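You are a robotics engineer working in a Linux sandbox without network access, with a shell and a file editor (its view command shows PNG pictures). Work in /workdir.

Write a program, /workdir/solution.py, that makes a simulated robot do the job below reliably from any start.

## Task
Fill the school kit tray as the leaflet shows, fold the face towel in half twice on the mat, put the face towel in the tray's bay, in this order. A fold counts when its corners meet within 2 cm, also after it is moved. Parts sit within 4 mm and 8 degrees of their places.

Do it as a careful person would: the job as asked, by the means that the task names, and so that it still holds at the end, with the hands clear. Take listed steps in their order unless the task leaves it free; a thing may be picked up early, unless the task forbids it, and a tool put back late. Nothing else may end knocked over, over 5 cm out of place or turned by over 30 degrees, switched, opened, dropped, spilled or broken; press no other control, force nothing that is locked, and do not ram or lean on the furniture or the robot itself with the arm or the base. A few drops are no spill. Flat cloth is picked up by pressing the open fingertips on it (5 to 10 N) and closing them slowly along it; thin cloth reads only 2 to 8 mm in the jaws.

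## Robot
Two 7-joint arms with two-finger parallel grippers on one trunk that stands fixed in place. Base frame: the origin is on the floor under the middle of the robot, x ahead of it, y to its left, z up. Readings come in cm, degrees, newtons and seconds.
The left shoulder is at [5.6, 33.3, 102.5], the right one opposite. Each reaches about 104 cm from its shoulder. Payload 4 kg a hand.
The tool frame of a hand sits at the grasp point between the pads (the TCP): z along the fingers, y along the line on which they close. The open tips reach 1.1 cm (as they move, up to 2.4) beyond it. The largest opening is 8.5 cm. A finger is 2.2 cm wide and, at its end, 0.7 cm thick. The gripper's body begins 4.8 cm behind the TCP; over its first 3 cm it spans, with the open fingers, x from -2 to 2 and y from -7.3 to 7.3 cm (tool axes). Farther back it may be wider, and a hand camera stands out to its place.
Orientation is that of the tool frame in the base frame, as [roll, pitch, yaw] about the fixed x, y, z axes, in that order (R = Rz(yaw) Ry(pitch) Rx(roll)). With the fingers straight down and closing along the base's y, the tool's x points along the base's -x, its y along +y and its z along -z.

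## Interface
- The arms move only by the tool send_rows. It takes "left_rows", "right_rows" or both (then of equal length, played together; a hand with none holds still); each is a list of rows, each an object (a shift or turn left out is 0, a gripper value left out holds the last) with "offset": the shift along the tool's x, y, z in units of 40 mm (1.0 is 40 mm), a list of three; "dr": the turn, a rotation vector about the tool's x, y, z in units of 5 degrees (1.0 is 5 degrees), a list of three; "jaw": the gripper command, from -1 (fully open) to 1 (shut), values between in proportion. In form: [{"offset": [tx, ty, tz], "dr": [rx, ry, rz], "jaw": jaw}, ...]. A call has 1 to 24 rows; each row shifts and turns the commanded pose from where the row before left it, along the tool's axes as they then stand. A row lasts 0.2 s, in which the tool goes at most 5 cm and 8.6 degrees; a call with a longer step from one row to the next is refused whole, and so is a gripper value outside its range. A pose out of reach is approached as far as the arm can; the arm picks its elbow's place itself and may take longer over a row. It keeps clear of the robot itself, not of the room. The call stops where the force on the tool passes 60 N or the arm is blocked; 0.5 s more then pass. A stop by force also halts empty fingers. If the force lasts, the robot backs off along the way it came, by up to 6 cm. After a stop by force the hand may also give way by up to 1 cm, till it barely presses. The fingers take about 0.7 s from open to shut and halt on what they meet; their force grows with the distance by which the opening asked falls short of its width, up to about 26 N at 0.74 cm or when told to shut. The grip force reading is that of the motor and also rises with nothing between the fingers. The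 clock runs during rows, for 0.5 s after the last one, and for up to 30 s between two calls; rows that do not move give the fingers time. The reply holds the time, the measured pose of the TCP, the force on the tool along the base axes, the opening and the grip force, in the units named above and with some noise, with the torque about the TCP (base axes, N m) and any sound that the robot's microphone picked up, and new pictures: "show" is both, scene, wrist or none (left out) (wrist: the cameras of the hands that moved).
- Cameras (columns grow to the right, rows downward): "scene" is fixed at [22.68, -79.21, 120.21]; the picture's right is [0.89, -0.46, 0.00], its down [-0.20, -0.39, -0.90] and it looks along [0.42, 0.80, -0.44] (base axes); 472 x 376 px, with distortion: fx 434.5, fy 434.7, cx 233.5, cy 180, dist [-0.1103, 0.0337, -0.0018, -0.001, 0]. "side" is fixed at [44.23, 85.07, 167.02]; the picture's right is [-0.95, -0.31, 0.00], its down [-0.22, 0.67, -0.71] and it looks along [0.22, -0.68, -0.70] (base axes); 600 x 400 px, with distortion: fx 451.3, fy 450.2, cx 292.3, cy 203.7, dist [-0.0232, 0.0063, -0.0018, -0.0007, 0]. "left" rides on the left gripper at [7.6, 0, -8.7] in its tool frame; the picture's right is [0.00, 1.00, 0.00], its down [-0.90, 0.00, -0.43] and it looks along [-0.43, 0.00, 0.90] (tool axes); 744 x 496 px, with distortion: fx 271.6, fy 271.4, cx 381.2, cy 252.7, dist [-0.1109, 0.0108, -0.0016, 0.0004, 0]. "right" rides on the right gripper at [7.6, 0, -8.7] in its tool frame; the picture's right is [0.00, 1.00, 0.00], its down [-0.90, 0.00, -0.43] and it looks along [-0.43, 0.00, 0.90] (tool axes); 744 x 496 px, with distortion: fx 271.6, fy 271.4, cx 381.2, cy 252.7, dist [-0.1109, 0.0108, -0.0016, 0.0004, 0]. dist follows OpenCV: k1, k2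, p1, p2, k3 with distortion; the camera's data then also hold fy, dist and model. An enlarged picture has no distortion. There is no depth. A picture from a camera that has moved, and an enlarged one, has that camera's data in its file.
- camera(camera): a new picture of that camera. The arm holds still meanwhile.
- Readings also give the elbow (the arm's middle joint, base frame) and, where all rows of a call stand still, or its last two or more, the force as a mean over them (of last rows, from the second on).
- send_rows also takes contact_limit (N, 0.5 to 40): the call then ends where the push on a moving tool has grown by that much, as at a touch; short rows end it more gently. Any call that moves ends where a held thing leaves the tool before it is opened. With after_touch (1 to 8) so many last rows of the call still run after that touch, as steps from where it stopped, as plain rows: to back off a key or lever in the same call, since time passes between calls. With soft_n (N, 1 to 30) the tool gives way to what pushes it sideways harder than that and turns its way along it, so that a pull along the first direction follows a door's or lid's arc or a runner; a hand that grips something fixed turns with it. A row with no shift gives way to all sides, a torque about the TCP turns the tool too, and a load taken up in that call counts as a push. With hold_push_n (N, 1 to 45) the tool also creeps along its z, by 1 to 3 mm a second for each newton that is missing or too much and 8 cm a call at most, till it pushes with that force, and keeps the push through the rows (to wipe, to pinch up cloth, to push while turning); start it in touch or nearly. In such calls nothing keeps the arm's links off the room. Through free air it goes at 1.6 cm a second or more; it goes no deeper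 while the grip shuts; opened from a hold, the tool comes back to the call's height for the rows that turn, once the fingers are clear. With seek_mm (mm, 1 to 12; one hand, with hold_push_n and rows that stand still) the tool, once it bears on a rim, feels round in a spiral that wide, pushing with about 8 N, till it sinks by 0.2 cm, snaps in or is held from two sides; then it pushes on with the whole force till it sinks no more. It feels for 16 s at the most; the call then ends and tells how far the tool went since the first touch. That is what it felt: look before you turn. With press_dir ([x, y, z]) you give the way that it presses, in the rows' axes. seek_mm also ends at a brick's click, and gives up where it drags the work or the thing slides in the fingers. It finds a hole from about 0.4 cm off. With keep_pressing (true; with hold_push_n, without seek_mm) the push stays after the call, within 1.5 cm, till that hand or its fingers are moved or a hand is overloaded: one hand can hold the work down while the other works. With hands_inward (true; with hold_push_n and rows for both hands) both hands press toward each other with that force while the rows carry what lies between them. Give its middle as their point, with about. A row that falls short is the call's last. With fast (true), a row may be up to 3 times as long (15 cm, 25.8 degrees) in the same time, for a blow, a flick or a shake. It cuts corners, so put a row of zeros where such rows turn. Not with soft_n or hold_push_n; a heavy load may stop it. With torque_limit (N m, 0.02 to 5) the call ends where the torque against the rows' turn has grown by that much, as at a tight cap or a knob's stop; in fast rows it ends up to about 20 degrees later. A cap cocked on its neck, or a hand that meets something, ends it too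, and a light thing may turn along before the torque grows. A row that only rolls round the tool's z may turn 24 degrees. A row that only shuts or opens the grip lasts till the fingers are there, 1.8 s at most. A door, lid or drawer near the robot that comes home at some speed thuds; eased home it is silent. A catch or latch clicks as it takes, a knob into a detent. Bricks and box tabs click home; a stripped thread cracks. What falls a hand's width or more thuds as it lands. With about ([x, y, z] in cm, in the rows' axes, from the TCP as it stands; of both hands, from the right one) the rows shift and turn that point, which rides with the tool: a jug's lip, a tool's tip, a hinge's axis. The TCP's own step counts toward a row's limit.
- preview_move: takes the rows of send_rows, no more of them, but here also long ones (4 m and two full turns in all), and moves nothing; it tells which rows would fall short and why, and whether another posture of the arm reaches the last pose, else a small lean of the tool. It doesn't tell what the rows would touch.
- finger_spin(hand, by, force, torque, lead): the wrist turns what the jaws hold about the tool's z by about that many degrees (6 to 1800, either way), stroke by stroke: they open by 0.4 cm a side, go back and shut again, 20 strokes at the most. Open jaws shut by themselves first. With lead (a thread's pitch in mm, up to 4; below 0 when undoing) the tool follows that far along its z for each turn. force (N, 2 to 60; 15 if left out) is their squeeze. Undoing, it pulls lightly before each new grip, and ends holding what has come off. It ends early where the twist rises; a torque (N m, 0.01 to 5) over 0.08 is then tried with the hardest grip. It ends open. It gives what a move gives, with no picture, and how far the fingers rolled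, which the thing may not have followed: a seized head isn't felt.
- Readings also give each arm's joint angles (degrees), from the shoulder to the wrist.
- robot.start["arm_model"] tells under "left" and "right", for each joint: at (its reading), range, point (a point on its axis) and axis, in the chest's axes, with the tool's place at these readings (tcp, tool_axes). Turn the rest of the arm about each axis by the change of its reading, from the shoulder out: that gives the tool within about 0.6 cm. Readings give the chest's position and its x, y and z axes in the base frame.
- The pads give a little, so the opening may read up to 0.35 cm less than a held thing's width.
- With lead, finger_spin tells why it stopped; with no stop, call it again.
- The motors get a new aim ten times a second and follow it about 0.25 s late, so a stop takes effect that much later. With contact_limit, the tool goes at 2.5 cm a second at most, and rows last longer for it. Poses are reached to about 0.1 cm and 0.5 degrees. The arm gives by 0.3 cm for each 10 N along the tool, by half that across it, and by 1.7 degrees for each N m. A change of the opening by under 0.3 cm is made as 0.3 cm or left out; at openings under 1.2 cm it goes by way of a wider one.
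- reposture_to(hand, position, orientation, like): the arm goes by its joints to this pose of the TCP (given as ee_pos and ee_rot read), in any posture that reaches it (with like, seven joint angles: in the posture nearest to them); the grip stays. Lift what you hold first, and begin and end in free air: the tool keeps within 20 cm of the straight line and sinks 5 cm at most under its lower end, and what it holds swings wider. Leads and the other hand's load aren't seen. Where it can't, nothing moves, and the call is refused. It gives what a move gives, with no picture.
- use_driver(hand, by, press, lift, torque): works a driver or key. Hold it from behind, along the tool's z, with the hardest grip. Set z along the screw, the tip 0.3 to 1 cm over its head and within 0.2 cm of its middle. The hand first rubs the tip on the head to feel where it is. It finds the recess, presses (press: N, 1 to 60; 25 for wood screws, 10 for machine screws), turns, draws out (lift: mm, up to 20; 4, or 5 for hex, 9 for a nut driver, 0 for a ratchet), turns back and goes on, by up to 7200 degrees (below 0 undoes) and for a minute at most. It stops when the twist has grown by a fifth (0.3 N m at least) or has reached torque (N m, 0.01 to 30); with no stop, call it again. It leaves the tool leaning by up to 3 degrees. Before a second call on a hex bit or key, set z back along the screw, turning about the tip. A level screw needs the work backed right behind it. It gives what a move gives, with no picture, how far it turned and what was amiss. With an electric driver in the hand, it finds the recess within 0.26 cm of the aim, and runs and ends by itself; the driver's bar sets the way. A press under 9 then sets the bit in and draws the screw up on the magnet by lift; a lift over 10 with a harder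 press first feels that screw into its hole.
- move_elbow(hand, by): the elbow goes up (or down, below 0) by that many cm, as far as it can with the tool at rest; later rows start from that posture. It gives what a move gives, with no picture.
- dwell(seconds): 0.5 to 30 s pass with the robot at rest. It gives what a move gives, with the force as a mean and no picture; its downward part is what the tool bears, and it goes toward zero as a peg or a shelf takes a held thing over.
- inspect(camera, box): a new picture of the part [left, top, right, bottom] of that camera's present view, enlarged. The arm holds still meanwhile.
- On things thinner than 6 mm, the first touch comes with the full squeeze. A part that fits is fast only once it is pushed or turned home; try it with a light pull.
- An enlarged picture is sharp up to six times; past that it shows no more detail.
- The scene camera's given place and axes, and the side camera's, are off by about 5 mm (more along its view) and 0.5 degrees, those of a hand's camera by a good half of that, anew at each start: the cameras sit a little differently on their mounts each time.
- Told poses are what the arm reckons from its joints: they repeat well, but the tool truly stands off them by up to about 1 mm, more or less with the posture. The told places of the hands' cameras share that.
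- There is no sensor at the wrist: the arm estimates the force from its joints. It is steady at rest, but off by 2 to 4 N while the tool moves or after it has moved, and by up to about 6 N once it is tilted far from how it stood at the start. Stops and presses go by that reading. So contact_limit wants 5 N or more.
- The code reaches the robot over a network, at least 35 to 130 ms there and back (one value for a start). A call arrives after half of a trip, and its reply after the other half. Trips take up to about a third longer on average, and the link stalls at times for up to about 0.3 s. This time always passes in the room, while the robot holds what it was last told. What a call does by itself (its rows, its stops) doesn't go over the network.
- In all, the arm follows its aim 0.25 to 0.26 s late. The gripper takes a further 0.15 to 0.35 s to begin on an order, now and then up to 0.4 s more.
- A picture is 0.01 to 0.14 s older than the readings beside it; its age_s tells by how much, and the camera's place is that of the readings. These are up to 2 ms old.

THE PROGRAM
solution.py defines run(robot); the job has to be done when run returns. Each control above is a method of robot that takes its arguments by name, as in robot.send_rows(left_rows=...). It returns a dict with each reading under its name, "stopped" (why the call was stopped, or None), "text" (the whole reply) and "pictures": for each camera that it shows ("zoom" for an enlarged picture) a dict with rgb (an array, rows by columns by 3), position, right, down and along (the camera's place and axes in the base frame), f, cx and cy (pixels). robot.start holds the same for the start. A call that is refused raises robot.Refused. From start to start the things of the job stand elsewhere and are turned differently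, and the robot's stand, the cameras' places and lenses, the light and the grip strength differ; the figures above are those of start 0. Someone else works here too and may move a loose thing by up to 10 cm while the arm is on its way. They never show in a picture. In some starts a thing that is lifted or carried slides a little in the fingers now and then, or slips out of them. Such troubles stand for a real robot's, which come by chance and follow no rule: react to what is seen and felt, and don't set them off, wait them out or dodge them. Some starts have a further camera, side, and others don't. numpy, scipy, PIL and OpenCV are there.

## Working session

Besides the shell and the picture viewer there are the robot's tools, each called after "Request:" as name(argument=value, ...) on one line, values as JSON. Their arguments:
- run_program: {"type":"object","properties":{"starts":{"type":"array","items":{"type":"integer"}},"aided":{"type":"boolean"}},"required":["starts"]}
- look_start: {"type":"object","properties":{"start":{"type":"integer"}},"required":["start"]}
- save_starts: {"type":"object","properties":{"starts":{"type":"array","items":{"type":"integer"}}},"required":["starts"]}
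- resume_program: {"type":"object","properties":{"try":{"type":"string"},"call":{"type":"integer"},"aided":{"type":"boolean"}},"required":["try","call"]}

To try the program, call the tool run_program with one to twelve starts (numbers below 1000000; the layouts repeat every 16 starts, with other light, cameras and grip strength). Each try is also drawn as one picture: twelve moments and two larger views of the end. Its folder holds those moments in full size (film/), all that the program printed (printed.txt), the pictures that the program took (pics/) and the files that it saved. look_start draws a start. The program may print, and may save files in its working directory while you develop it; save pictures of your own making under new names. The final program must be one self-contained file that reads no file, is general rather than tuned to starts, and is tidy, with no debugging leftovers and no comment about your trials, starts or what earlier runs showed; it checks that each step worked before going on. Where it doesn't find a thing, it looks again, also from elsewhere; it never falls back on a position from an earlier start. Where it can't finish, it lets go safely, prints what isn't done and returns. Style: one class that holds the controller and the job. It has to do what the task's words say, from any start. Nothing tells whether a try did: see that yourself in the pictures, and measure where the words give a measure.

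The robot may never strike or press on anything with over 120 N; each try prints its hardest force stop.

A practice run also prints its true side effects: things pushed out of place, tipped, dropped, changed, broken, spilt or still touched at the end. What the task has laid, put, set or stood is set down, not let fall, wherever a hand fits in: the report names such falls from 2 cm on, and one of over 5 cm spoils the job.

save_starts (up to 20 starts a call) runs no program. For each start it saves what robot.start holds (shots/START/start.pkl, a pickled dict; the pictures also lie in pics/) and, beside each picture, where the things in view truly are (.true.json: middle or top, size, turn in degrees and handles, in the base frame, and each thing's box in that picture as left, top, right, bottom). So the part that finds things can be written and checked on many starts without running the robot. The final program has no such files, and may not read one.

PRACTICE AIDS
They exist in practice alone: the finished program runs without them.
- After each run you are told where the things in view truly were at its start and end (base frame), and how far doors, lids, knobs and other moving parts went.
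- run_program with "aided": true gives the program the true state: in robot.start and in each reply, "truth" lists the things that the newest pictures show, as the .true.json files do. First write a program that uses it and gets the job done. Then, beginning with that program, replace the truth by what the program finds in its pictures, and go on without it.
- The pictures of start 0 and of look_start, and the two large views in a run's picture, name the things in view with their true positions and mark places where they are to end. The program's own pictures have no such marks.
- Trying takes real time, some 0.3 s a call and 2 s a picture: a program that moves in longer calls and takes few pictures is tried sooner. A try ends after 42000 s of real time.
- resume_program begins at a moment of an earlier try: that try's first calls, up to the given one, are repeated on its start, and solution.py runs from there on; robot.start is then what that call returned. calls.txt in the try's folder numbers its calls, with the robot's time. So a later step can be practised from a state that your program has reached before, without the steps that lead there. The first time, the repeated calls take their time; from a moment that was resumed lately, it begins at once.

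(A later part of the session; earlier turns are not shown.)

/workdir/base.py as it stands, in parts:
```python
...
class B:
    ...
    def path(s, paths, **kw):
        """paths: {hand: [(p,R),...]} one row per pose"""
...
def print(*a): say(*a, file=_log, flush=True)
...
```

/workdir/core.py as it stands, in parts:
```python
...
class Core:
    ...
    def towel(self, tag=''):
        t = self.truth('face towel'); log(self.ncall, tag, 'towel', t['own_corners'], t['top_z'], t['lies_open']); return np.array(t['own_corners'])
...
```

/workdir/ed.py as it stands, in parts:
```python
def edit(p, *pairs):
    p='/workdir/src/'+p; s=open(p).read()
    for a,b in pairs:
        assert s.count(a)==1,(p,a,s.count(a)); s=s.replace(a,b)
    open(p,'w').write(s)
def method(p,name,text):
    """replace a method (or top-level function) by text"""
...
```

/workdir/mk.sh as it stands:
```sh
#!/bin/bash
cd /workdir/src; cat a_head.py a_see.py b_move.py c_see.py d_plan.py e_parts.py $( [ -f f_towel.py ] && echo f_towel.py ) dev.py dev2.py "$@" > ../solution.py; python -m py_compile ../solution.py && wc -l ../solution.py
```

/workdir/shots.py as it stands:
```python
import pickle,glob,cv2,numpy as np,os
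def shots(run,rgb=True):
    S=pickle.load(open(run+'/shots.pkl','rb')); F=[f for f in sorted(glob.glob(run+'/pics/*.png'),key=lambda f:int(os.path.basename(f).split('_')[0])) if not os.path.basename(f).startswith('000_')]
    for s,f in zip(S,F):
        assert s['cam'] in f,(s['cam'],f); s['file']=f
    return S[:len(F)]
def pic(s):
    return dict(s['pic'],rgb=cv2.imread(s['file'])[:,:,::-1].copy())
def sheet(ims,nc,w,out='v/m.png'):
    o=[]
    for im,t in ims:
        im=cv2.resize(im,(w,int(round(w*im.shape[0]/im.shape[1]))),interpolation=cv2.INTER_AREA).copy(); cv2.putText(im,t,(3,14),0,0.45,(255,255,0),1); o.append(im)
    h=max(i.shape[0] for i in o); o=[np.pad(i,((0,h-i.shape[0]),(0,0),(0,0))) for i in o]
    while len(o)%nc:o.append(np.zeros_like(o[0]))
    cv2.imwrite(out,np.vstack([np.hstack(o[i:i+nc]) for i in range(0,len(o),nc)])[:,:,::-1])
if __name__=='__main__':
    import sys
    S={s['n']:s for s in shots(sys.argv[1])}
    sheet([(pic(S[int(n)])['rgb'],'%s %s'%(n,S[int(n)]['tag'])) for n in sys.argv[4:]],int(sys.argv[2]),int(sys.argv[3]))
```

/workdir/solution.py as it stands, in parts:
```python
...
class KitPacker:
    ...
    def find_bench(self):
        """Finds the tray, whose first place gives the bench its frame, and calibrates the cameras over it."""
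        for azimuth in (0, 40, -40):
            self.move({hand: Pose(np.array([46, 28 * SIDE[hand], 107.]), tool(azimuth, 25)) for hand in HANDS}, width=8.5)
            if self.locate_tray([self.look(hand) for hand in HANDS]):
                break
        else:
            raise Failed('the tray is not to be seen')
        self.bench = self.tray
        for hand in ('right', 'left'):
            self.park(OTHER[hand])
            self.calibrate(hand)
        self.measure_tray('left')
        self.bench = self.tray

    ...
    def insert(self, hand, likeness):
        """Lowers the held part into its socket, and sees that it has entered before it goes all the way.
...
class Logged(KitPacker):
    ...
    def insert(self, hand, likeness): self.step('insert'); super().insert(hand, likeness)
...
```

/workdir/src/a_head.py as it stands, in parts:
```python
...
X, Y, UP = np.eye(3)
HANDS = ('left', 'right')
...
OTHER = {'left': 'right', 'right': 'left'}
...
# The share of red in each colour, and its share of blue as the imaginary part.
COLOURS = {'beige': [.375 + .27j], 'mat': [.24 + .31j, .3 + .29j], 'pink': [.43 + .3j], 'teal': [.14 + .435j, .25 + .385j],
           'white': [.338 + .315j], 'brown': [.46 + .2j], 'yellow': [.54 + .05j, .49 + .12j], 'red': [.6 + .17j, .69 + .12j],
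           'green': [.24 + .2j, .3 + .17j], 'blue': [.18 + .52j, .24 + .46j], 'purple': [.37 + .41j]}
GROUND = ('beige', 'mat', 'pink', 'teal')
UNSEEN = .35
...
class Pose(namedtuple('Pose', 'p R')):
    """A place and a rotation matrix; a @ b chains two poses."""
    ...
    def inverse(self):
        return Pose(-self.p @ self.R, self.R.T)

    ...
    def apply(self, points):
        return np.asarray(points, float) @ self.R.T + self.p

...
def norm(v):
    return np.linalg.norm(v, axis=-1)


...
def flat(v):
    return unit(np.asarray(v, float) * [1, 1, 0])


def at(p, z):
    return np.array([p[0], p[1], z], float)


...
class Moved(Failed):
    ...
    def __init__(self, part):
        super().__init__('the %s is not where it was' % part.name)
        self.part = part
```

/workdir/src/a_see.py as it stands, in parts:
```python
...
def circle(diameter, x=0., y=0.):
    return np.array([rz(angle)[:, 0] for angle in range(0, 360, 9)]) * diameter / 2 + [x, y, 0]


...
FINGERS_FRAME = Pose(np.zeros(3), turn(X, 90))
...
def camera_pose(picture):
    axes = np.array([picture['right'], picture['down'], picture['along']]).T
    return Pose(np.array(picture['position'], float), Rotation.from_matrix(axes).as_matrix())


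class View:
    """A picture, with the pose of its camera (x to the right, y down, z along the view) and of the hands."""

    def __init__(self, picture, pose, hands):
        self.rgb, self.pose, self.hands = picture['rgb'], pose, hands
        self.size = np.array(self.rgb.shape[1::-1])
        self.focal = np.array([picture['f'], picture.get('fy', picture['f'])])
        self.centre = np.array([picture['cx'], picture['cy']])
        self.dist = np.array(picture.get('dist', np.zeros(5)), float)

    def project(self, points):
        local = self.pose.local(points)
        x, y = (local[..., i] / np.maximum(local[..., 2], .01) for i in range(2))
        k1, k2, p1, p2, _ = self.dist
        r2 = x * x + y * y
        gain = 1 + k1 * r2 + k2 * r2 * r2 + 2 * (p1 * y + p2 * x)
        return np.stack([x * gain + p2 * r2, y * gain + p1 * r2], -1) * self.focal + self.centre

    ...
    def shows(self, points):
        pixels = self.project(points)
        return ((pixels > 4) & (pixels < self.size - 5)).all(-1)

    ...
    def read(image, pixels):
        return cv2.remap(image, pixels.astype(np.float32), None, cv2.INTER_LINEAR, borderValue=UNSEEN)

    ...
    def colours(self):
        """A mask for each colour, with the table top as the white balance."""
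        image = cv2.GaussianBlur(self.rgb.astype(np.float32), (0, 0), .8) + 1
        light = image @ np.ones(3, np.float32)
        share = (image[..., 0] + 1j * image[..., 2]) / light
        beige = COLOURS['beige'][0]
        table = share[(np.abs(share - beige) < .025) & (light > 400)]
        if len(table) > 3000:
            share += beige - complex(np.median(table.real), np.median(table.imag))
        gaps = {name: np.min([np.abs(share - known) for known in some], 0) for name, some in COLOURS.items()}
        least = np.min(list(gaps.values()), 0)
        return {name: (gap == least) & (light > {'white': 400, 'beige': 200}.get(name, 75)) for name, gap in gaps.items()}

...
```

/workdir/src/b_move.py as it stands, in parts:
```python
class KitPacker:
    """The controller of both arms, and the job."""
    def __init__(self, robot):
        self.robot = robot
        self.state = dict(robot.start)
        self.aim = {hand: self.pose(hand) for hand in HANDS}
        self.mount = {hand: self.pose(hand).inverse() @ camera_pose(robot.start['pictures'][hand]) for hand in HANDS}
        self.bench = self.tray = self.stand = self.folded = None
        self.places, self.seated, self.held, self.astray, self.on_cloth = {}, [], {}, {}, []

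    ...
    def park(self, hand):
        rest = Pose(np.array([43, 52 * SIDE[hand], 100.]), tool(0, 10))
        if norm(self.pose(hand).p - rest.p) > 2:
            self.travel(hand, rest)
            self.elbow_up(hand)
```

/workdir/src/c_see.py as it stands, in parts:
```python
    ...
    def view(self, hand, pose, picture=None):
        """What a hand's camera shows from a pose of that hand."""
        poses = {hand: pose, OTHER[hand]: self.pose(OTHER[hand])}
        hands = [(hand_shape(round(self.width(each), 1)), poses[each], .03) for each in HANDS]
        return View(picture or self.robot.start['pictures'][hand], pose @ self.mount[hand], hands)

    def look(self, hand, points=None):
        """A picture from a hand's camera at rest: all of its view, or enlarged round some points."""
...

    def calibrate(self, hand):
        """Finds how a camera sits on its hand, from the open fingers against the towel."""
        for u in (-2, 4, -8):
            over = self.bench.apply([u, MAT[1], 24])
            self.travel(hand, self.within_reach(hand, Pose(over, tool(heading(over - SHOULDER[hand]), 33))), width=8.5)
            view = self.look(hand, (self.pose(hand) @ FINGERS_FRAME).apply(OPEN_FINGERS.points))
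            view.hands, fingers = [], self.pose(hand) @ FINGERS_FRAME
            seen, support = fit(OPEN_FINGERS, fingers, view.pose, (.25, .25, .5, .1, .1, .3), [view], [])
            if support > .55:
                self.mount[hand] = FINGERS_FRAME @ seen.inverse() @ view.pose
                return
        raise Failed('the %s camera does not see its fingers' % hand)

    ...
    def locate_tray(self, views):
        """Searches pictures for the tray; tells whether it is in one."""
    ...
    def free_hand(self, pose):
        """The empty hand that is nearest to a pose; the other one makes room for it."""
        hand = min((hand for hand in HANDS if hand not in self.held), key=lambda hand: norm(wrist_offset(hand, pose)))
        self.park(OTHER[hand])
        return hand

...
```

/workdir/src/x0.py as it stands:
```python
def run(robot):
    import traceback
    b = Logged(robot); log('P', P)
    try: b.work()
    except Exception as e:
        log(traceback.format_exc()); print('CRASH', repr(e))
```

```bash
cd /workdir; cat ed.py; cat > /tmp/e.py <<'EOF'
import sys; sys.path.insert(0,'/workdir')
from ed import *
edit('a_head.py',("""GROUND = (""","""TABLE_COLOUR = np.array([202, 192, 146])
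GROUND = ("""))
edit('a_see.py',("""    def __init__(self, picture, pose, hands):
        self.rgb, self.pose, self.hands = picture['rgb'], pose, hands""","""    def __init__(self, picture, pose, hands, gains=1.):
        self.rgb, self.pose, self.hands, self.gains = picture['rgb'], pose, hands, gains"""),
('''        """A mask for each colour, with the table top as the white balance."""
        image = cv2.GaussianBlur(self.rgb.astype(np.float32), (0, 0), .8) + 1
''','''        """A mask for each colour."""
        image = cv2.GaussianBlur((self.rgb * self.gains).astype(np.float32), (0, 0), .8) + 1
'''),
("""        beige = COLOURS['beige'][0]
        table = share[(np.abs(share - beige) < .025) & (light > 400)]
        if len(table) > 3000:
            share += beige - complex(np.median(table.real), np.median(table.imag))
""",""))
edit('b_move.py',("""        self.bench = self.tray = self.stand""","""        self.gains = dict.fromkeys(HANDS, 1.)
        self.bench = self.tray = self.stand"""))
edit('c_see.py',("pose @ self.mount[hand], hands)","pose @ self.mount[hand], hands, self.gains[hand])"),
("""    def calibrate(self, hand):
""",'''    def balance_white(self, hand, view):
        """Finds a camera's colour cast and brightness, from the table top beside the mat and the tray."""
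        bare = self.bench.apply([(u, v, 0) for u in range(-18, 15) for v in range(-12, 90) if u < -16 or v > 54 or v < -10])
        shown = bare[view.shows(bare)]
        if len(shown) > 100:
            self.gains[hand] = TABLE_COLOUR / np.median(view.read(view.rgb, view.project(shown)[None])[0], 0)

    def calibrate(self, hand):
'''))
edit('d_plan.py',("""            if self.locate_tray([self.look(hand) for hand in HANDS]):""","""            views = {hand: self.look(hand) for hand in HANDS}
            if self.locate_tray(list(views.values())):"""),
("""            self.park(OTHER[hand])
            self.calibrate(hand)""","""            self.balance_white(hand, views[hand])
            self.park(OTHER[hand])
            self.calibrate(hand)"""))
EOF
python /tmp/e.py; ./mk.sh x0.py
cat > tm.py <<'EOF'
import sys,re
src=open('solution.py').read().split('\nimport pickle, time, builtins')[0]; exec(src)
from shots import *
def gains_of(S):
    k=KitPacker.__new__(KitPacker); k.gains=dict.fromkeys(HANDS,1.); k.bench=Pose(*[s['tray'] for s in S if s['tray']][0])
    for s in S[:2]:
        p=pic(s); k.balance_white(s['of'],View(p,camera_pose(p),[]))
    return k.gains,k.bench
def view_of(s,g=None): p=pic(s); return View(p,camera_pose(p),[],g.get(s['of'],1.) if g else 1.)
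PAL=dict(beige=(200,190,150),mat=(30,110,70),pink=(255,150,190),teal=(0,170,190),white=(255,255,255),brown=(130,80,30),yellow=(255,220,0),red=(255,0,0),green=(0,255,0),blue=(0,0,255),purple=(150,0,200))
def paint(v):
    o=np.zeros_like(v.rgb)
    for k,m in v.colours.items(): o[m]=PAL[k]
    return o
if __name__=='__main__':
    ims=[]
    for a in sys.argv[1:]:
        run,st,n=a.split(':'); S=shots('runs/%s_start%s'%(run,st)); s=S[-1] if n=='last' else [x for x in S if x['n']==int(n)][0]
        v=view_of(s,gains_of(S)[0]); ims+=[(v.rgb,a),(paint(v),'')]
    sheet(ims,4 if len(ims)>4 else 2,480 if len(ims)>4 else 744)
EOF
cat > tcol.py <<'EOF'
import sys; sys.argv=sys.argv[:1]
from tm import *
import glob
seen={}
for d in sorted(glob.glob('runs/0[34]*_start*'))[::-1]:
    st=int(d.split('start')[1])
    if st in seen: continue
    try: S=shots(d)
    except Exception as e: continue
    if len(S)<8: continue
    seen[st]=1
    g,bench=gains_of(S); out=[]
    for h in HANDS:
        T=TABLE_COLOUR/g[h]; o='%s table %.3f %.3f %d'%(h[0],T[0]/T.sum(),T[2]/T.sum(),T.sum())
        ss=[s for s in S if s['tag']=='corner' and s['of']==h]
        if ss:
            v=view_of(ss[-1],g); im=cv2.GaussianBlur((v.rgb*v.gains).astype(np.float32),(0,0),.8)+1; li=im.sum(2); sh=(im[...,0]+1j*im[...,2])/li
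            m=cv2.erode((np.abs(sh-(.45+.28j))<.07).astype(np.uint8),np.ones((5,5)))>0; m&=li>100
            o+=' pink r %s b %s'%(np.round(np.percentile(sh[m].real,[2,50,98]),3).tolist(),np.round(np.percentile(sh[m].imag,[2,50,98]),3).tolist())
        out.append(re.sub(r'(\.\d\d\d)\d+',r'\1',o))
    print(st,' | '.join(out))
EOF
python tcol.py; python tm.py 040:219:384 040:219:392 038:214:19 040:219:19
```

```text
def edit(p, *pairs):
    p='/workdir/src/'+p; s=open(p).read()
    for a,b in pairs:
        assert s.count(a)==1,(p,a,s.count(a)); s=s.replace(a,b)
    open(p,'w').write(s)
def method(p,name,text):
    """replace a method (or top-level function) by text"""
    import re
    p='/workdir/src/'+p; s=open(p).read()
    m=re.search(r'^((?: {4})?)(@\w+[^\n]*\n\1)?def %s\('%name,s,re.M); ind=m[1]
    e=re.compile(r'\n\n+(?=%s\S)'%ind).search(s,m.end())
    end=e.start() if e else len(s.rstrip('\n'))
    new=s[:m.start()]+text.strip('\n')+s[end:] if text.strip() else s[:m.start()].rstrip('\n')+s[end:]
    open(p,'w').write(new)
1857 ../solution.py
231 l table 0.395 0.241 386 pink r [0.382, 0.407, 0.48] b [0.22, 0.288, 0.332] | r table 0.389 0.256 582 pink r [0.386, 0.425, 0.459] b [0.231, 0.28, 0.302]
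229 l table 0.372 0.275 615 pink r [0.385, 0.421, 0.462] b [0.262, 0.285, 0.304] | r table 0.369 0.275 593 pink r [0.385, 0.425, 0.456] b [0.266, 0.296, 0.312]
228 l table 0.370 0.275 495 pink r [0.383, 0.431, 0.481] b [0.256, 0.293, 0.302] | r table 0.388 0.261 567 pink r [0.388, 0.427, 0.46] b [0.251, 0.287, 0.302]
227 l table 0.373 0.273 502 pink r [0.382, 0.424, 0.484] b [0.242, 0.283, 0.302] | r table 0.370 0.274 573 pink r [0.386, 0.421, 0.464] b [0.252, 0.277, 0.302]
226 l table 0.386 0.300 383 pink r [0.386, 0.404, 0.463] b [0.229, 0.288, 0.295] | r table 0.367 0.280 461 pink r [0.387, 0.431, 0.443] b [0.24, 0.299, 0.305]
225 l table 0.379 0.270 560 pink r [0.392, 0.433, 0.491] b [0.257, 0.294, 0.304] | r table 0.376 0.274 598 pink r [0.411, 0.423, 0.452] b [0.277, 0.298, 0.303]
224 l table 0.358 0.284 578 pink r [0.402, 0.43, 0.482] b [0.263, 0.293, 0.306] | r table 0.379 0.268 626 pink r [0.384, 0.416, 0.449] b [0.263, 0.287, 0.311]
222 l table 0.367 0.278 600 pink r [0.39, 0.426, 0.46] b [0.261, 0.287, 0.301] | r table 0.364 0.279 610 pink r [0.382, 0.423, 0.451] b [0.268, 0.298, 0.315]
220 l table 0.365 0.278 562 pink r [0.383, 0.43, 0.485] b [0.251, 0.296, 0.302] | r table 0.377 0.264 541 pink r [0.385, 0.426, 0.456] b [0.262, 0.288, 0.303]
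219 l table 0.372 0.267 460 pink r [0.409, 0.433, 0.494] b [0.25, 0.297, 0.303] | r table 0.409 0.241 460 pink r [0.383, 0.426, 0.461] b [0.258, 0.285, 0.306]
218 l table 0.364 0.277 560 pink r [0.382, 0.429, 0.481] b [0.245, 0.292, 0.303] | r table 0.365 0.278 515 pink r [0.39, 0.426, 0.47] b [0.256, 0.28, 0.303]
216 l table 0.383 0.266 545 pink r [0.383, 0.425, 0.475] b [0.257, 0.275, 0.303] | r table 0.357 0.287 714 pink r [0.385, 0.397, 0.476] b [0.238, 0.253, 0.29]
214 l table 0.387 0.247 393 pink r [0.4, 0.433, 0.459] b [0.253, 0.306, 0.325] | r table 0.348 0.289 664 pink r [0.384, 0.414, 0.445] b [0.246, 0.284, 0.303]
210 l table 0.383 0.283 402 | r table 0.361 0.283 640
209 l table 0.360 0.276 467 pink r [0.411, 0.434, 0.468] b [0.236, 0.292, 0.308] | r table 0.388 0.259 533 pink r [0.397, 0.422, 0.464] b [0.268, 0.299, 0.312]
208 l table 0.363 0.279 524 pink r [0.413, 0.434, 0.483] b [0.236, 0.295, 0.306] | r table 0.380 0.263 547 pink r [0.383, 0.423, 0.442] b [0.27, 0.297, 0.305]
207 l table 0.370 0.271 505 pink r [0.386, 0.424, 0.445] b [0.256, 0.298, 0.302] | r table 0.381 0.264 535 pink r [0.384, 0.421, 0.455] b [0.268, 0.295, 0.308]
206 l table 0.358 0.281 570 pink r [0.382, 0.429, 0.458] b [0.27, 0.289, 0.301] | r table 0.377 0.266 624 pink r [0.397, 0.43, 0.455] b [0.28, 0.297, 0.317]
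205 l table 0.374 0.274 559 pink r [0.382, 0.425, 0.447] b [0.271, 0.291, 0.305] | r table 0.380 0.264 542 pink r [0.399, 0.425, 0.452] b [0.286, 0.304, 0.321]
204 l table 0.372 0.274 635 pink r [0.382, 0.427, 0.483] b [0.251, 0.291, 0.306] | r table 0.367 0.277 683 pink r [0.386, 0.419, 0.451] b [0.263, 0.288, 0.313]
203 l table 0.375 0.271 546 pink r [0.383, 0.416, 0.474] b [0.258, 0.283, 0.305] | r table 0.373 0.278 648 pink r [0.392, 0.424, 0.47] b [0.254, 0.282, 0.3]
202 l table 0.365 0.277 488 pink r [0.393, 0.431, 0.477] b [0.239, 0.295, 0.305] | r table 0.354 0.285 536 pink r [0.382, 0.427, 0.451] b [0.267, 0.295, 0.305]
201 l table 0.378 0.303 402 pink r [0.394, 0.429, 0.456] b [0.253, 0.269, 0.284] | r table 0.359 0.284 669 pink r [0.382, 0.428, 0.448] b [0.246, 0.295, 0.3]
200 l table 0.378 0.267 521 pink r [0.384, 0.412, 0.478] b [0.256, 0.272, 0.304] | r table 0.381 0.267 611 pink r [0.386, 0.423, 0.455] b [0.244, 0.29, 0.304]
61 l table 0.373 0.270 507 pink r [0.384, 0.425, 0.454] b [0.263, 0.289, 0.305] | r table 0.390 0.250 528 pink r [0.383, 0.422, 0.451] b [0.27, 0.306, 0.315]
52 l table 0.383 0.265 446 pink r [0.39, 0.434, 0.471] b [0.243, 0.288, 0.301] | r table 0.385 0.261 589 pink r [0.384, 0.409, 0.446] b [0.246, 0.269, 0.305]
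51 l table 0.373 0.267 434 pink r [0.386, 0.43, 0.49] b [0.232, 0.299, 0.303] | r table 0.369 0.274 496 pink r [0.391, 0.432, 0.462] b [0.246, 0.293, 0.3]
46 l table 0.375 0.269 557 pink r [0.384, 0.43, 0.451] b [0.252, 0.295, 0.301] | r table 0.375 0.264 421 pink r [0.402, 0.425, 0.46] b [0.284, 0.302, 0.319]
45 l table 0.387 0.257 486 pink r [0.384, 0.427, 0.453] b [0.266, 0.296, 0.306] | r table 0.373 0.265 581 pink r [0.386, 0.423, 0.446] b [0.282, 0.306, 0.32]
42 l table 0.381 0.263 494 pink r [0.382, 0.422, 0.485] b [0.243, 0.291, 0.308] | r table 0.373 0.271 620 pink r [0.385, 0.424, 0.462] b [0.254, 0.277, 0.301]
41 l table 0.389 0.298 377 pink r [0.393, 0.432, 0.456] b [0.248, 0.261, 0.277] | r table 0.366 0.275 694 pink r [0.384, 0.424, 0.452] b [0.252, 0.291, 0.3]
39 l table 0.381 0.256 402 pink r [0.397, 0.433, 0.456] b [0.241, 0.302, 0.318] | r table 0.352 0.289 596 pink r [0.383, 0.427, 0.443] b [0.257, 0.294, 0.298]
36 l table 0.365 0.277 509 pink r [0.414, 0.437, 0.488] b [0.266, 0.293, 0.306] | r table 0.372 0.268 530 pink r [0.407, 0.434, 0.457] b [0.245, 0.295, 0.303]
35 l table 0.372 0.273 546 pink r [0.384, 0.42, 0.467] b [0.233, 0.283, 0.303] | r table 0.369 0.274 544 pink r [0.389, 0.426, 0.472] b [0.244, 0.269, 0.301]
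34 l table 0.397 0.288 424 pink r [0.388, 0.415, 0.447] b [0.266, 0.282, 0.295] | r table 0.357 0.287 644 pink r [0.382, 0.426, 0.438] b [0.263, 0.294, 0.301]
21 l table 0.370 0.277 578 pink r [0.388, 0.425, 0.466] b [0.245, 0.278, 0.303] | r table 0.369 0.278 615 pink r [0.382, 0.419, 0.459] b [0.259, 0.294, 0.311]
47 l table 0.369 0.270 515 pink r [0.387, 0.421, 0.447] b [0.234, 0.305, 0.309] | r table 0.379 0.266 530 pink r [0.402, 0.414, 0.422] b [0.305, 0.308, 0.313]Traceback (most recent call last):
  File "/tmp/e.py", line 31, in <module>
    edit('d_plan.py',("""            if self.locate_tray([self.look(hand) for hand in HANDS]):""","""            views = {hand: self.look(hand) for hand in HANDS}
    ~~~~^^^^^^^^^^^^^^^^^^^^^^^^^^^^^^^^^^^^^^^^^^^^^^^^^^^^^^^^^^^^^^^^^^^^^^^^^^^^^^^^^^^^^^^^^^^^^^^^^^^^^^^^^^^^^^^^^^^^^^^^^^^^^^^^^^^^^^^^^^^^^^^^^^^^^^^^^^
                if self.locate_tray(list(views.values())):"""),
                ^^^^^^^^^^^^^^^^^^^^^^^^^^^^^^^^^^^^^^^^^^^^^^^
    ...<2 lines>...
                self.park(OTHER[hand])
                ^^^^^^^^^^^^^^^^^^^^^^
                self.calibrate(hand)"""))
                ^^^^^^^^^^^^^^^^^^^^^^^^^
  File "/workdir/ed.py", line 4, in edit
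    assert s.count(a)==1,(p,a,s.count(a)); s=s.replace(a,b)
           ^^^^^^^^^^^^^
AssertionError: ('/workdir/src/d_plan.py', '            if self.locate_tray([self.look(hand) for hand in HANDS]):', 0)
Traceback (most recent call last):
  File "/workdir/tm.py", line 18, in <module>
    run,st,n=a.split(':'); S=shots('runs/%s_start%s'%(run,st)); s=S[-1] if n=='last' else [x for x in S if x['n']==int(n)][0]
                                                                                          ~~~~~~~~~~~~~~~~~~~~~~~~~~~~~~~~^^^
IndexError: list index out of range
```

```bash
cd /workdir; python - <<'EOF'
import sys; sys.argv=sys.argv[:1]
from tm import *
ims=[]
for d in ('040_start231','040_start226','040_start216'):
    S=shots('runs/'+d); g,bench=gains_of(S)
    for s in S[:2]:
        v=view_of(s); im=v.rgb.copy()
        bare = bench.apply([(u, w, 0) for u in range(-18, 15) for w in range(-12, 90) if u < -16 or w > 54 or w < -10])
        for x,y in v.project(bare[v.shows(bare)]).astype(int): im[y,x]=(255,0,0)
        ims.append((im,d))
sheet(ims,2,744)
EOF
```

```text
(no output)
```

View /workdir/v/m.png

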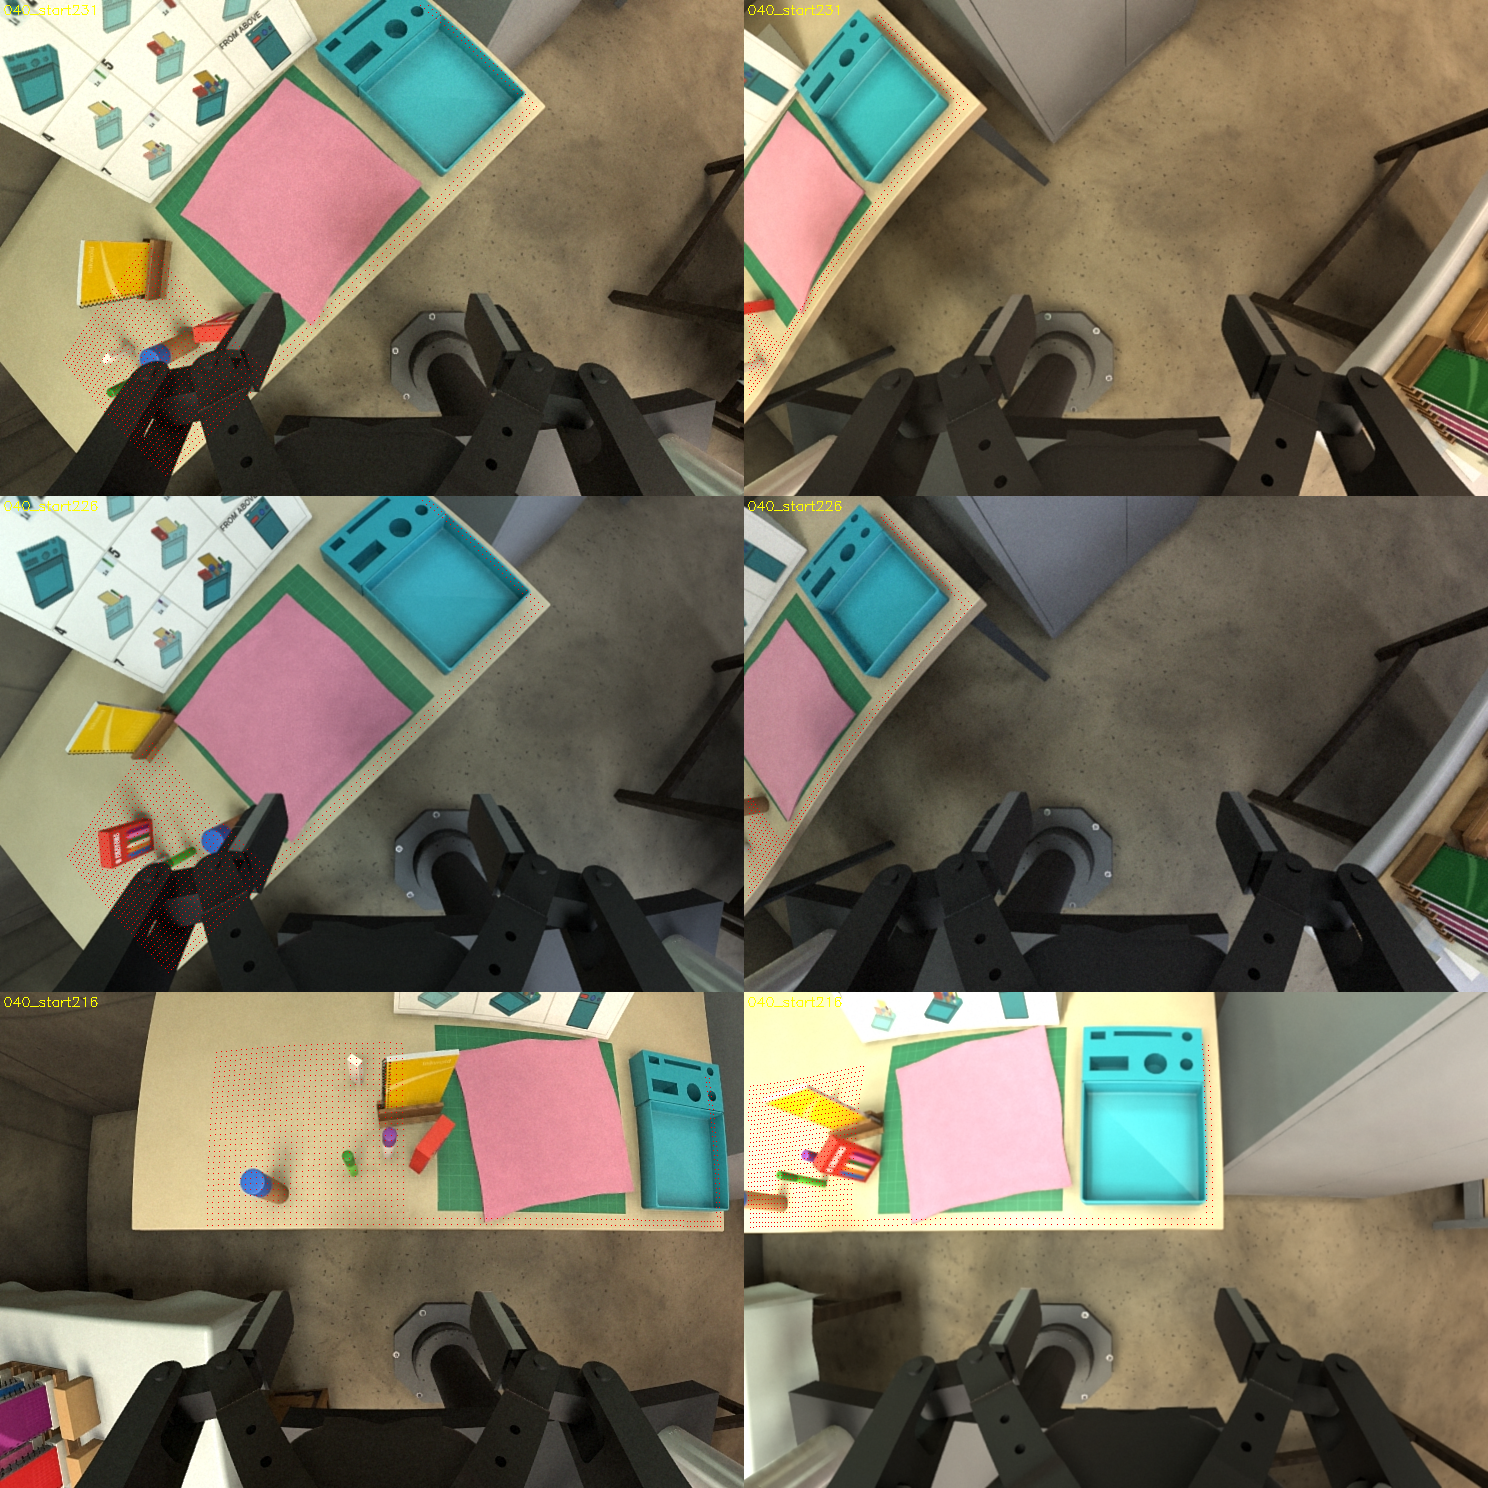

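```bash
cd /workdir; cat > /tmp/e.py <<'EOF'
import sys; sys.path.insert(0,'/workdir')
from ed import *
edit('a_head.py',("""TABLE_COLOUR = np.array([202, 192, 146])
""","""TABLE_COLOUR = np.array([.375, .355, .27])
"""),("'pink': [.43 + .3j]","'pink': [.43 + .3j, .4 + .315j, .47 + .28j]"))
method('c_see.py','balance_white','''
    def balance_white(self, hand, view):
        """Finds a camera's colour cast from the table top beside the mat and the tray."""
        bare = self.bench.apply([(u, v, 0) for u in range(-18, 15) for v in range(-12, 90) if u < -16 or v > 54 or v < -10])
        samples = view.read(view.rgb, view.project(bare[view.shows(bare)])[None])[0] + 1.
        shares = samples / samples.sum(1, keepdims=True)
        table = shares[(norm(shares - TABLE_COLOUR) < .08) & (samples.sum(1) > 280) & (samples.max(1) < 253)]
        if len(table) > 50:
            self.gains[hand] = TABLE_COLOUR / np.median(table, 0)
''')
edit('c_see.py',("""                self.mount[hand] = FINGERS_FRAME @ seen.inverse() @ view.pose
                return
""","""                self.mount[hand] = FINGERS_FRAME @ seen.inverse() @ view.pose
                return self.balance_white(hand, self.look(hand))
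"""),('''"""Finds how a camera sits on its hand, from the open fingers against the towel."""''','''"""Finds how a camera sits on its hand, from the open fingers against the towel, and how it shows colours."""'''))
EOF
python /tmp/e.py; ./mk.sh x0.py
python - <<'EOF'
s=open('tm.py').read()
a=s.index('    for s in S[:2]:'); b=s.index('    return k.gains')
s=s[:a]+"""    for s in S[:2]+[x for x in S if x['tag'] in('survey','see towel') and x['cam']!='zoom'][::-1]:
        p=pic(s); k.balance_white(s['of'],View(p,camera_pose(p),[]))
"""+s[b:]
open('tm.py','w').write(s)
EOF
cat > tcol.py <<'EOF'
import sys; sys.argv=sys.argv[:1]
from tm import *
import glob
seen={}; A=[]; B=[]
for d in sorted(glob.glob('runs/0[34]*_start*'))[::-1]:
    st=int(d.split('start')[1])
    if st in seen: continue
    try: S=shots(d)
    except Exception as e: continue
    if len(S)<8: continue
    seen[st]=1
    g,bench=gains_of(S); out=[]
    for s in S:
        if s['tag'] in('corner','see towel') and s['cam']!='zoom':
            v=view_of(s,g); im=cv2.GaussianBlur((v.rgb*v.gains).astype(np.float32),(0,0),.8)+1; li=im.sum(2); sh=(im[...,0]+1j*im[...,2])/li
            gr=im[...,1]/li
            m=cv2.erode(((gr<.315)&(sh.real>.36)&(sh.real<.54)&(sh.imag>.22)&(sh.imag<.36)).astype(np.uint8),np.ones((7,7)))>0; m&=li>100; m[330:]=0
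            A.append(sh[m][::20]); out.append(1-v.colours['pink'][m].mean() if m.sum()>500 else 0)
    print(st,'worst miss %.3f'%max(out+[0]),end='; ')
A=np.concatenate(A); print(); print(np.percentile(A.real,[.01,.1,1,50,99,99.9,99.99]),np.percentile(A.imag,[.01,.1,1,50,99,99.9,99.99]))
EOF
python tcol.py; python tm.py 040:219:384 040:219:392 040:219:19 040:216:6 040:219:378 040:216:last
```

```text
1859 ../solution.py
231 worst miss 0.056; 229 worst miss 0.000; 228 worst miss 0.000; 227 worst miss 0.000; 226 worst miss 0.013; 225 worst miss 0.000; 224 worst miss 0.027; 222 worst miss 0.004; 220 worst miss 0.000; 219 worst miss 0.000; 218 worst miss 0.000; 216 worst miss 0.000; 214 worst miss 0.038; 210 worst miss 0.000; 209 worst miss 0.000; 208 worst miss 0.000; 207 worst miss 0.000; 206 worst miss 0.000; 205 worst miss 0.000; 204 worst miss 0.000; 203 worst miss 0.000; 202 worst miss 0.000; 201 worst miss 0.082; 200 worst miss 0.000; 61 worst miss 0.000; 52 worst miss 0.000; 51 worst miss 0.000; 46 worst miss 0.000; 45 worst miss 0.000; 42 worst miss 0.000; 41 worst miss 0.101; 39 worst miss 0.061; 36 worst miss 0.000; 35 worst miss 0.000; 34 worst miss 0.014; 21 worst miss 0.000; 47 worst miss 0.000; 
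[0.36835871 0.38024147 0.39587752 0.42831798 0.4646039  0.49715368
 0.51211904] [0.22937107 0.26030092 0.27391693 0.29854313 0.31193164 0.32084907
 0.32829552]
```

View /workdir/v/m.png

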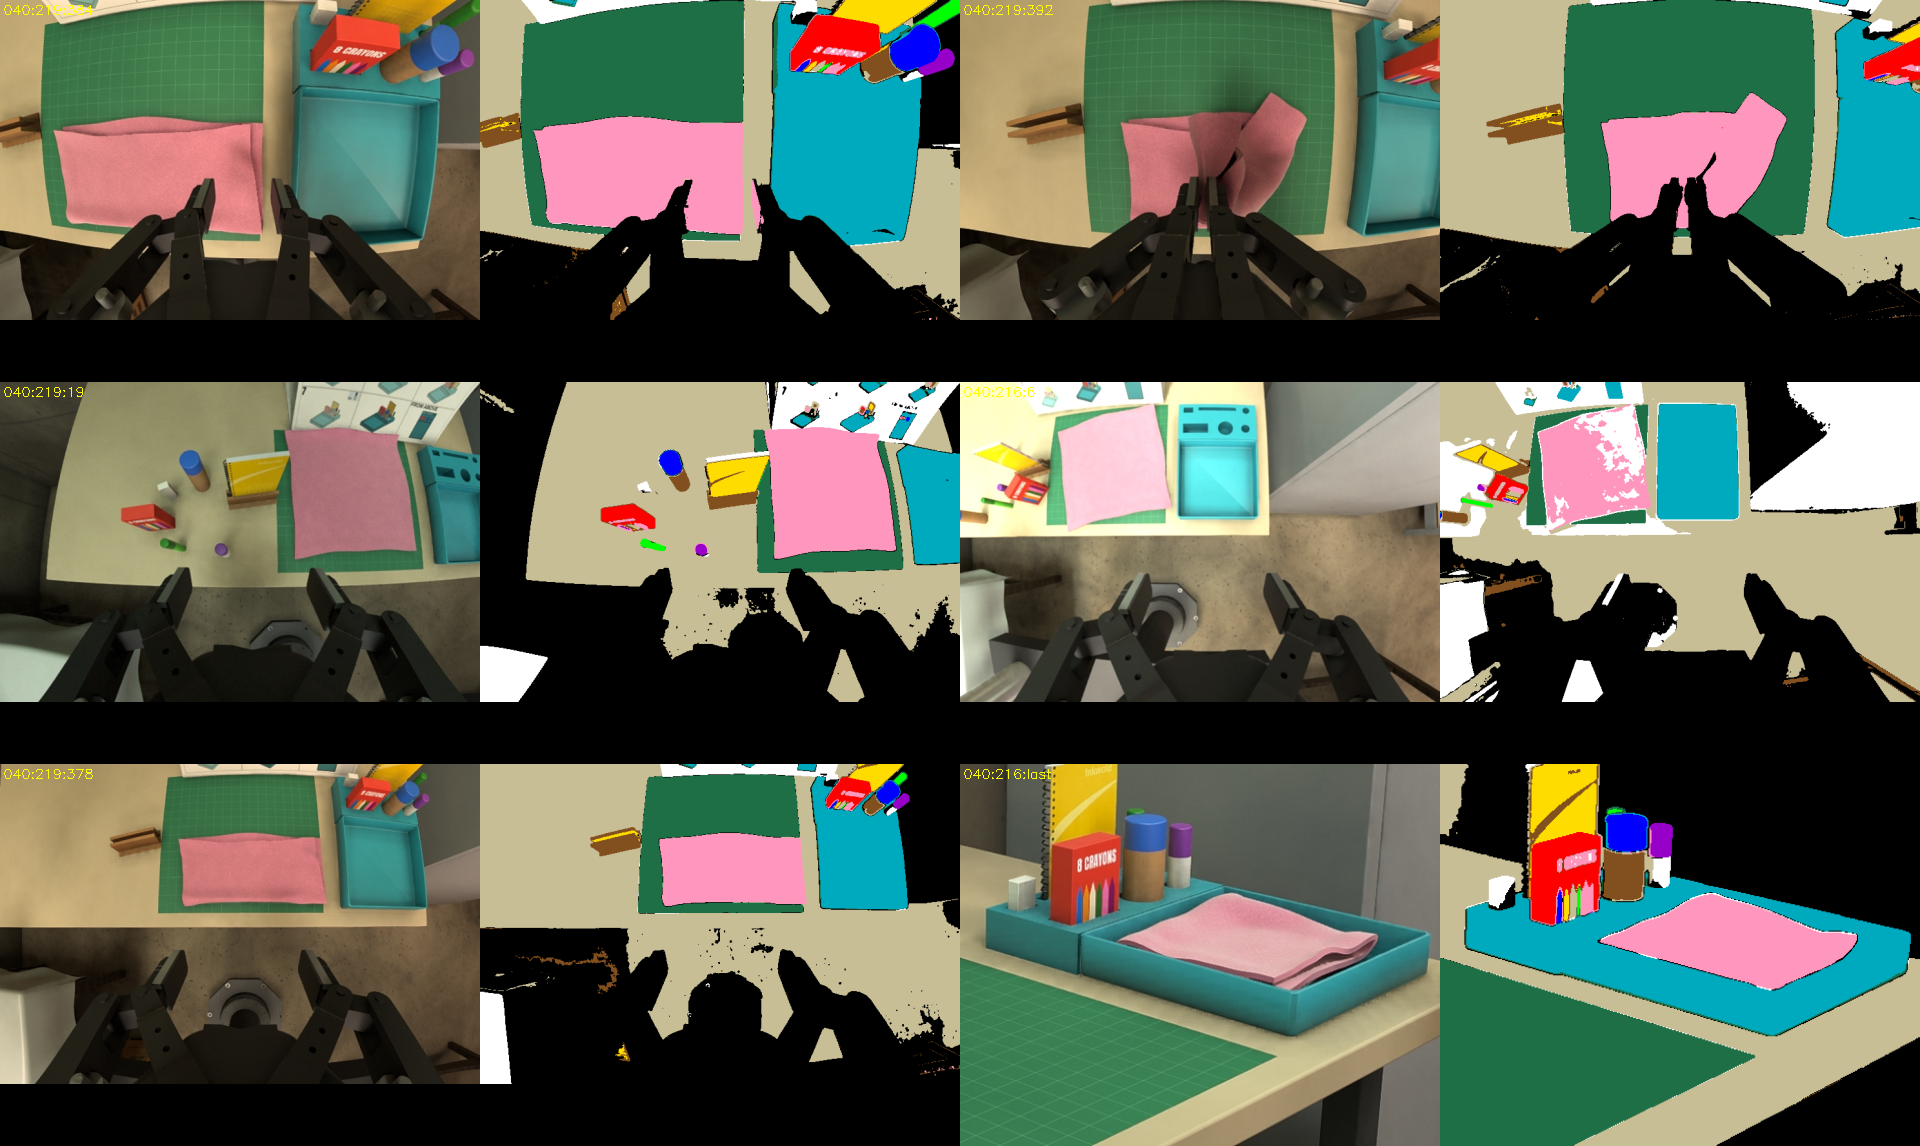

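```bash
cd /workdir; python - <<'EOF'
import sys; sys.argv=sys.argv[:1]
from tm import *
ims=[]
for d in ('037_start41','038_start201','040_start231','040_start224'):
    S=shots('runs/'+d); g,bench=gains_of(S); best=(0,None)
    for s in S:
        if s['tag'] in('corner','see towel') and s['cam']!='zoom':
            v=view_of(s,g); im=cv2.GaussianBlur((v.rgb*v.gains).astype(np.float32),(0,0),.8)+1; li=im.sum(2); sh=(im[...,0]+1j*im[...,2])/li
            gr=im[...,1]/li
            m=cv2.erode(((gr<.315)&(sh.real>.36)&(sh.real<.54)&(sh.imag>.22)&(sh.imag<.36)).astype(np.uint8),np.ones((7,7)))>0; m&=li>100; m[330:]=0
            if m.sum()>500:
                miss=1-v.colours['pink'][m].mean()
                if miss>best[0]: best=miss,v,s['n'],np.median(v.rgb[m&~v.colours['pink']],0)
    print(d,best[2:],g)
    ims+=[(best[1].rgb,d),(paint(best[1]),'')]
sheet(ims,4,480)
EOF
```

```text
037_start41 (24, array([124.,  67.,  56.])) {'left': array([1.00271739, 0.99721916, 1.00077844]), 'right': array([1.01038968, 0.99166667, 0.99557706])}
038_start201 (297, array([124.,  71.,  62.])) {'left': array([1.04015837, 0.98677966, 0.96576923]), 'right': array([1.03997976, 0.99077273, 0.9612    ])}
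040_start231 (274, array([130.,  70.,  57.])) {'left': array([1.00086244, 0.98835227, 1.01393646]), 'right': array([0.96392708, 0.99938389, 1.0546875 ])}
040_start224 (344, array([255., 214., 229.])) {'left': array([1.04927885, 0.98752907, 0.95410578]), 'right': array([1.00457317, 0.99459916, 1.00145455])}
```

View /workdir/v/m.png

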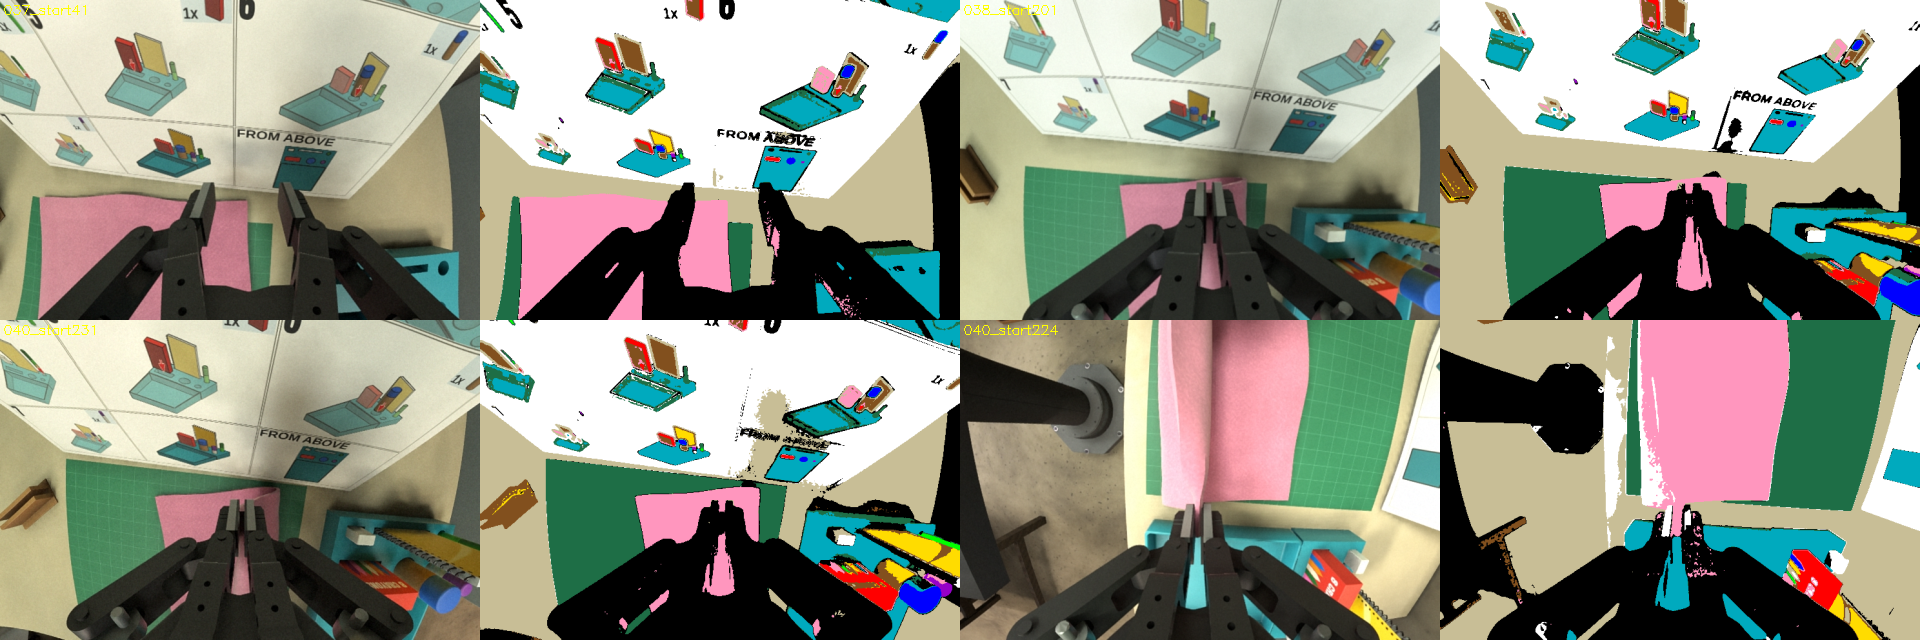

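```bash
cd /workdir; python - <<'EOF'
import sys; sys.path.insert(0,'/workdir')
from ed import *
edit('a_head.py',("'pink': [.43 + .3j, .4 + .315j, .47 + .28j]","'pink': [.47 + .28j, .43 + .3j, .4 + .315j, .372 + .328j]"))
EOF
./mk.sh x0.py; python - <<'EOF'
import sys; sys.argv=sys.argv[:1]
from tm import *
import glob
ims=[]
for d in sorted(glob.glob('runs/040_start*'))+['runs/038_start201','runs/038_start210','runs/037_start34','runs/037_start39']:
    S=shots(d); i=[k for k,s in enumerate(S) if s['tag']=='pinched2']
    if not i or len(S)<=i[0]+1: continue
    s=S[i[0]+1]; g,bench=gains_of(S); v=view_of(s,g); im=v.rgb.copy()
    h=s['of']; p0=Pose(*S[i[0]]['poses'][h]); p1=Pose(*s['poses'][h]); dirn=flat(p1.p-p0.p); side=np.cross(UP,dirn)
    t=p0.p+2*p0.R[:,2]
    for x in (-2,2,6,10):
        for y in (-7,-3.5,0,3.5,7):
            cv2.circle(im,tuple(v.project(at(t+x*dirn+y*side,73.5)).astype(int).tolist()),2,(0,0,255),-1)
    ims.append((im[:380,150:600],d[5:]))
sheet(ims,5,380)
EOF
```

```text
1859 ../solution.py
```

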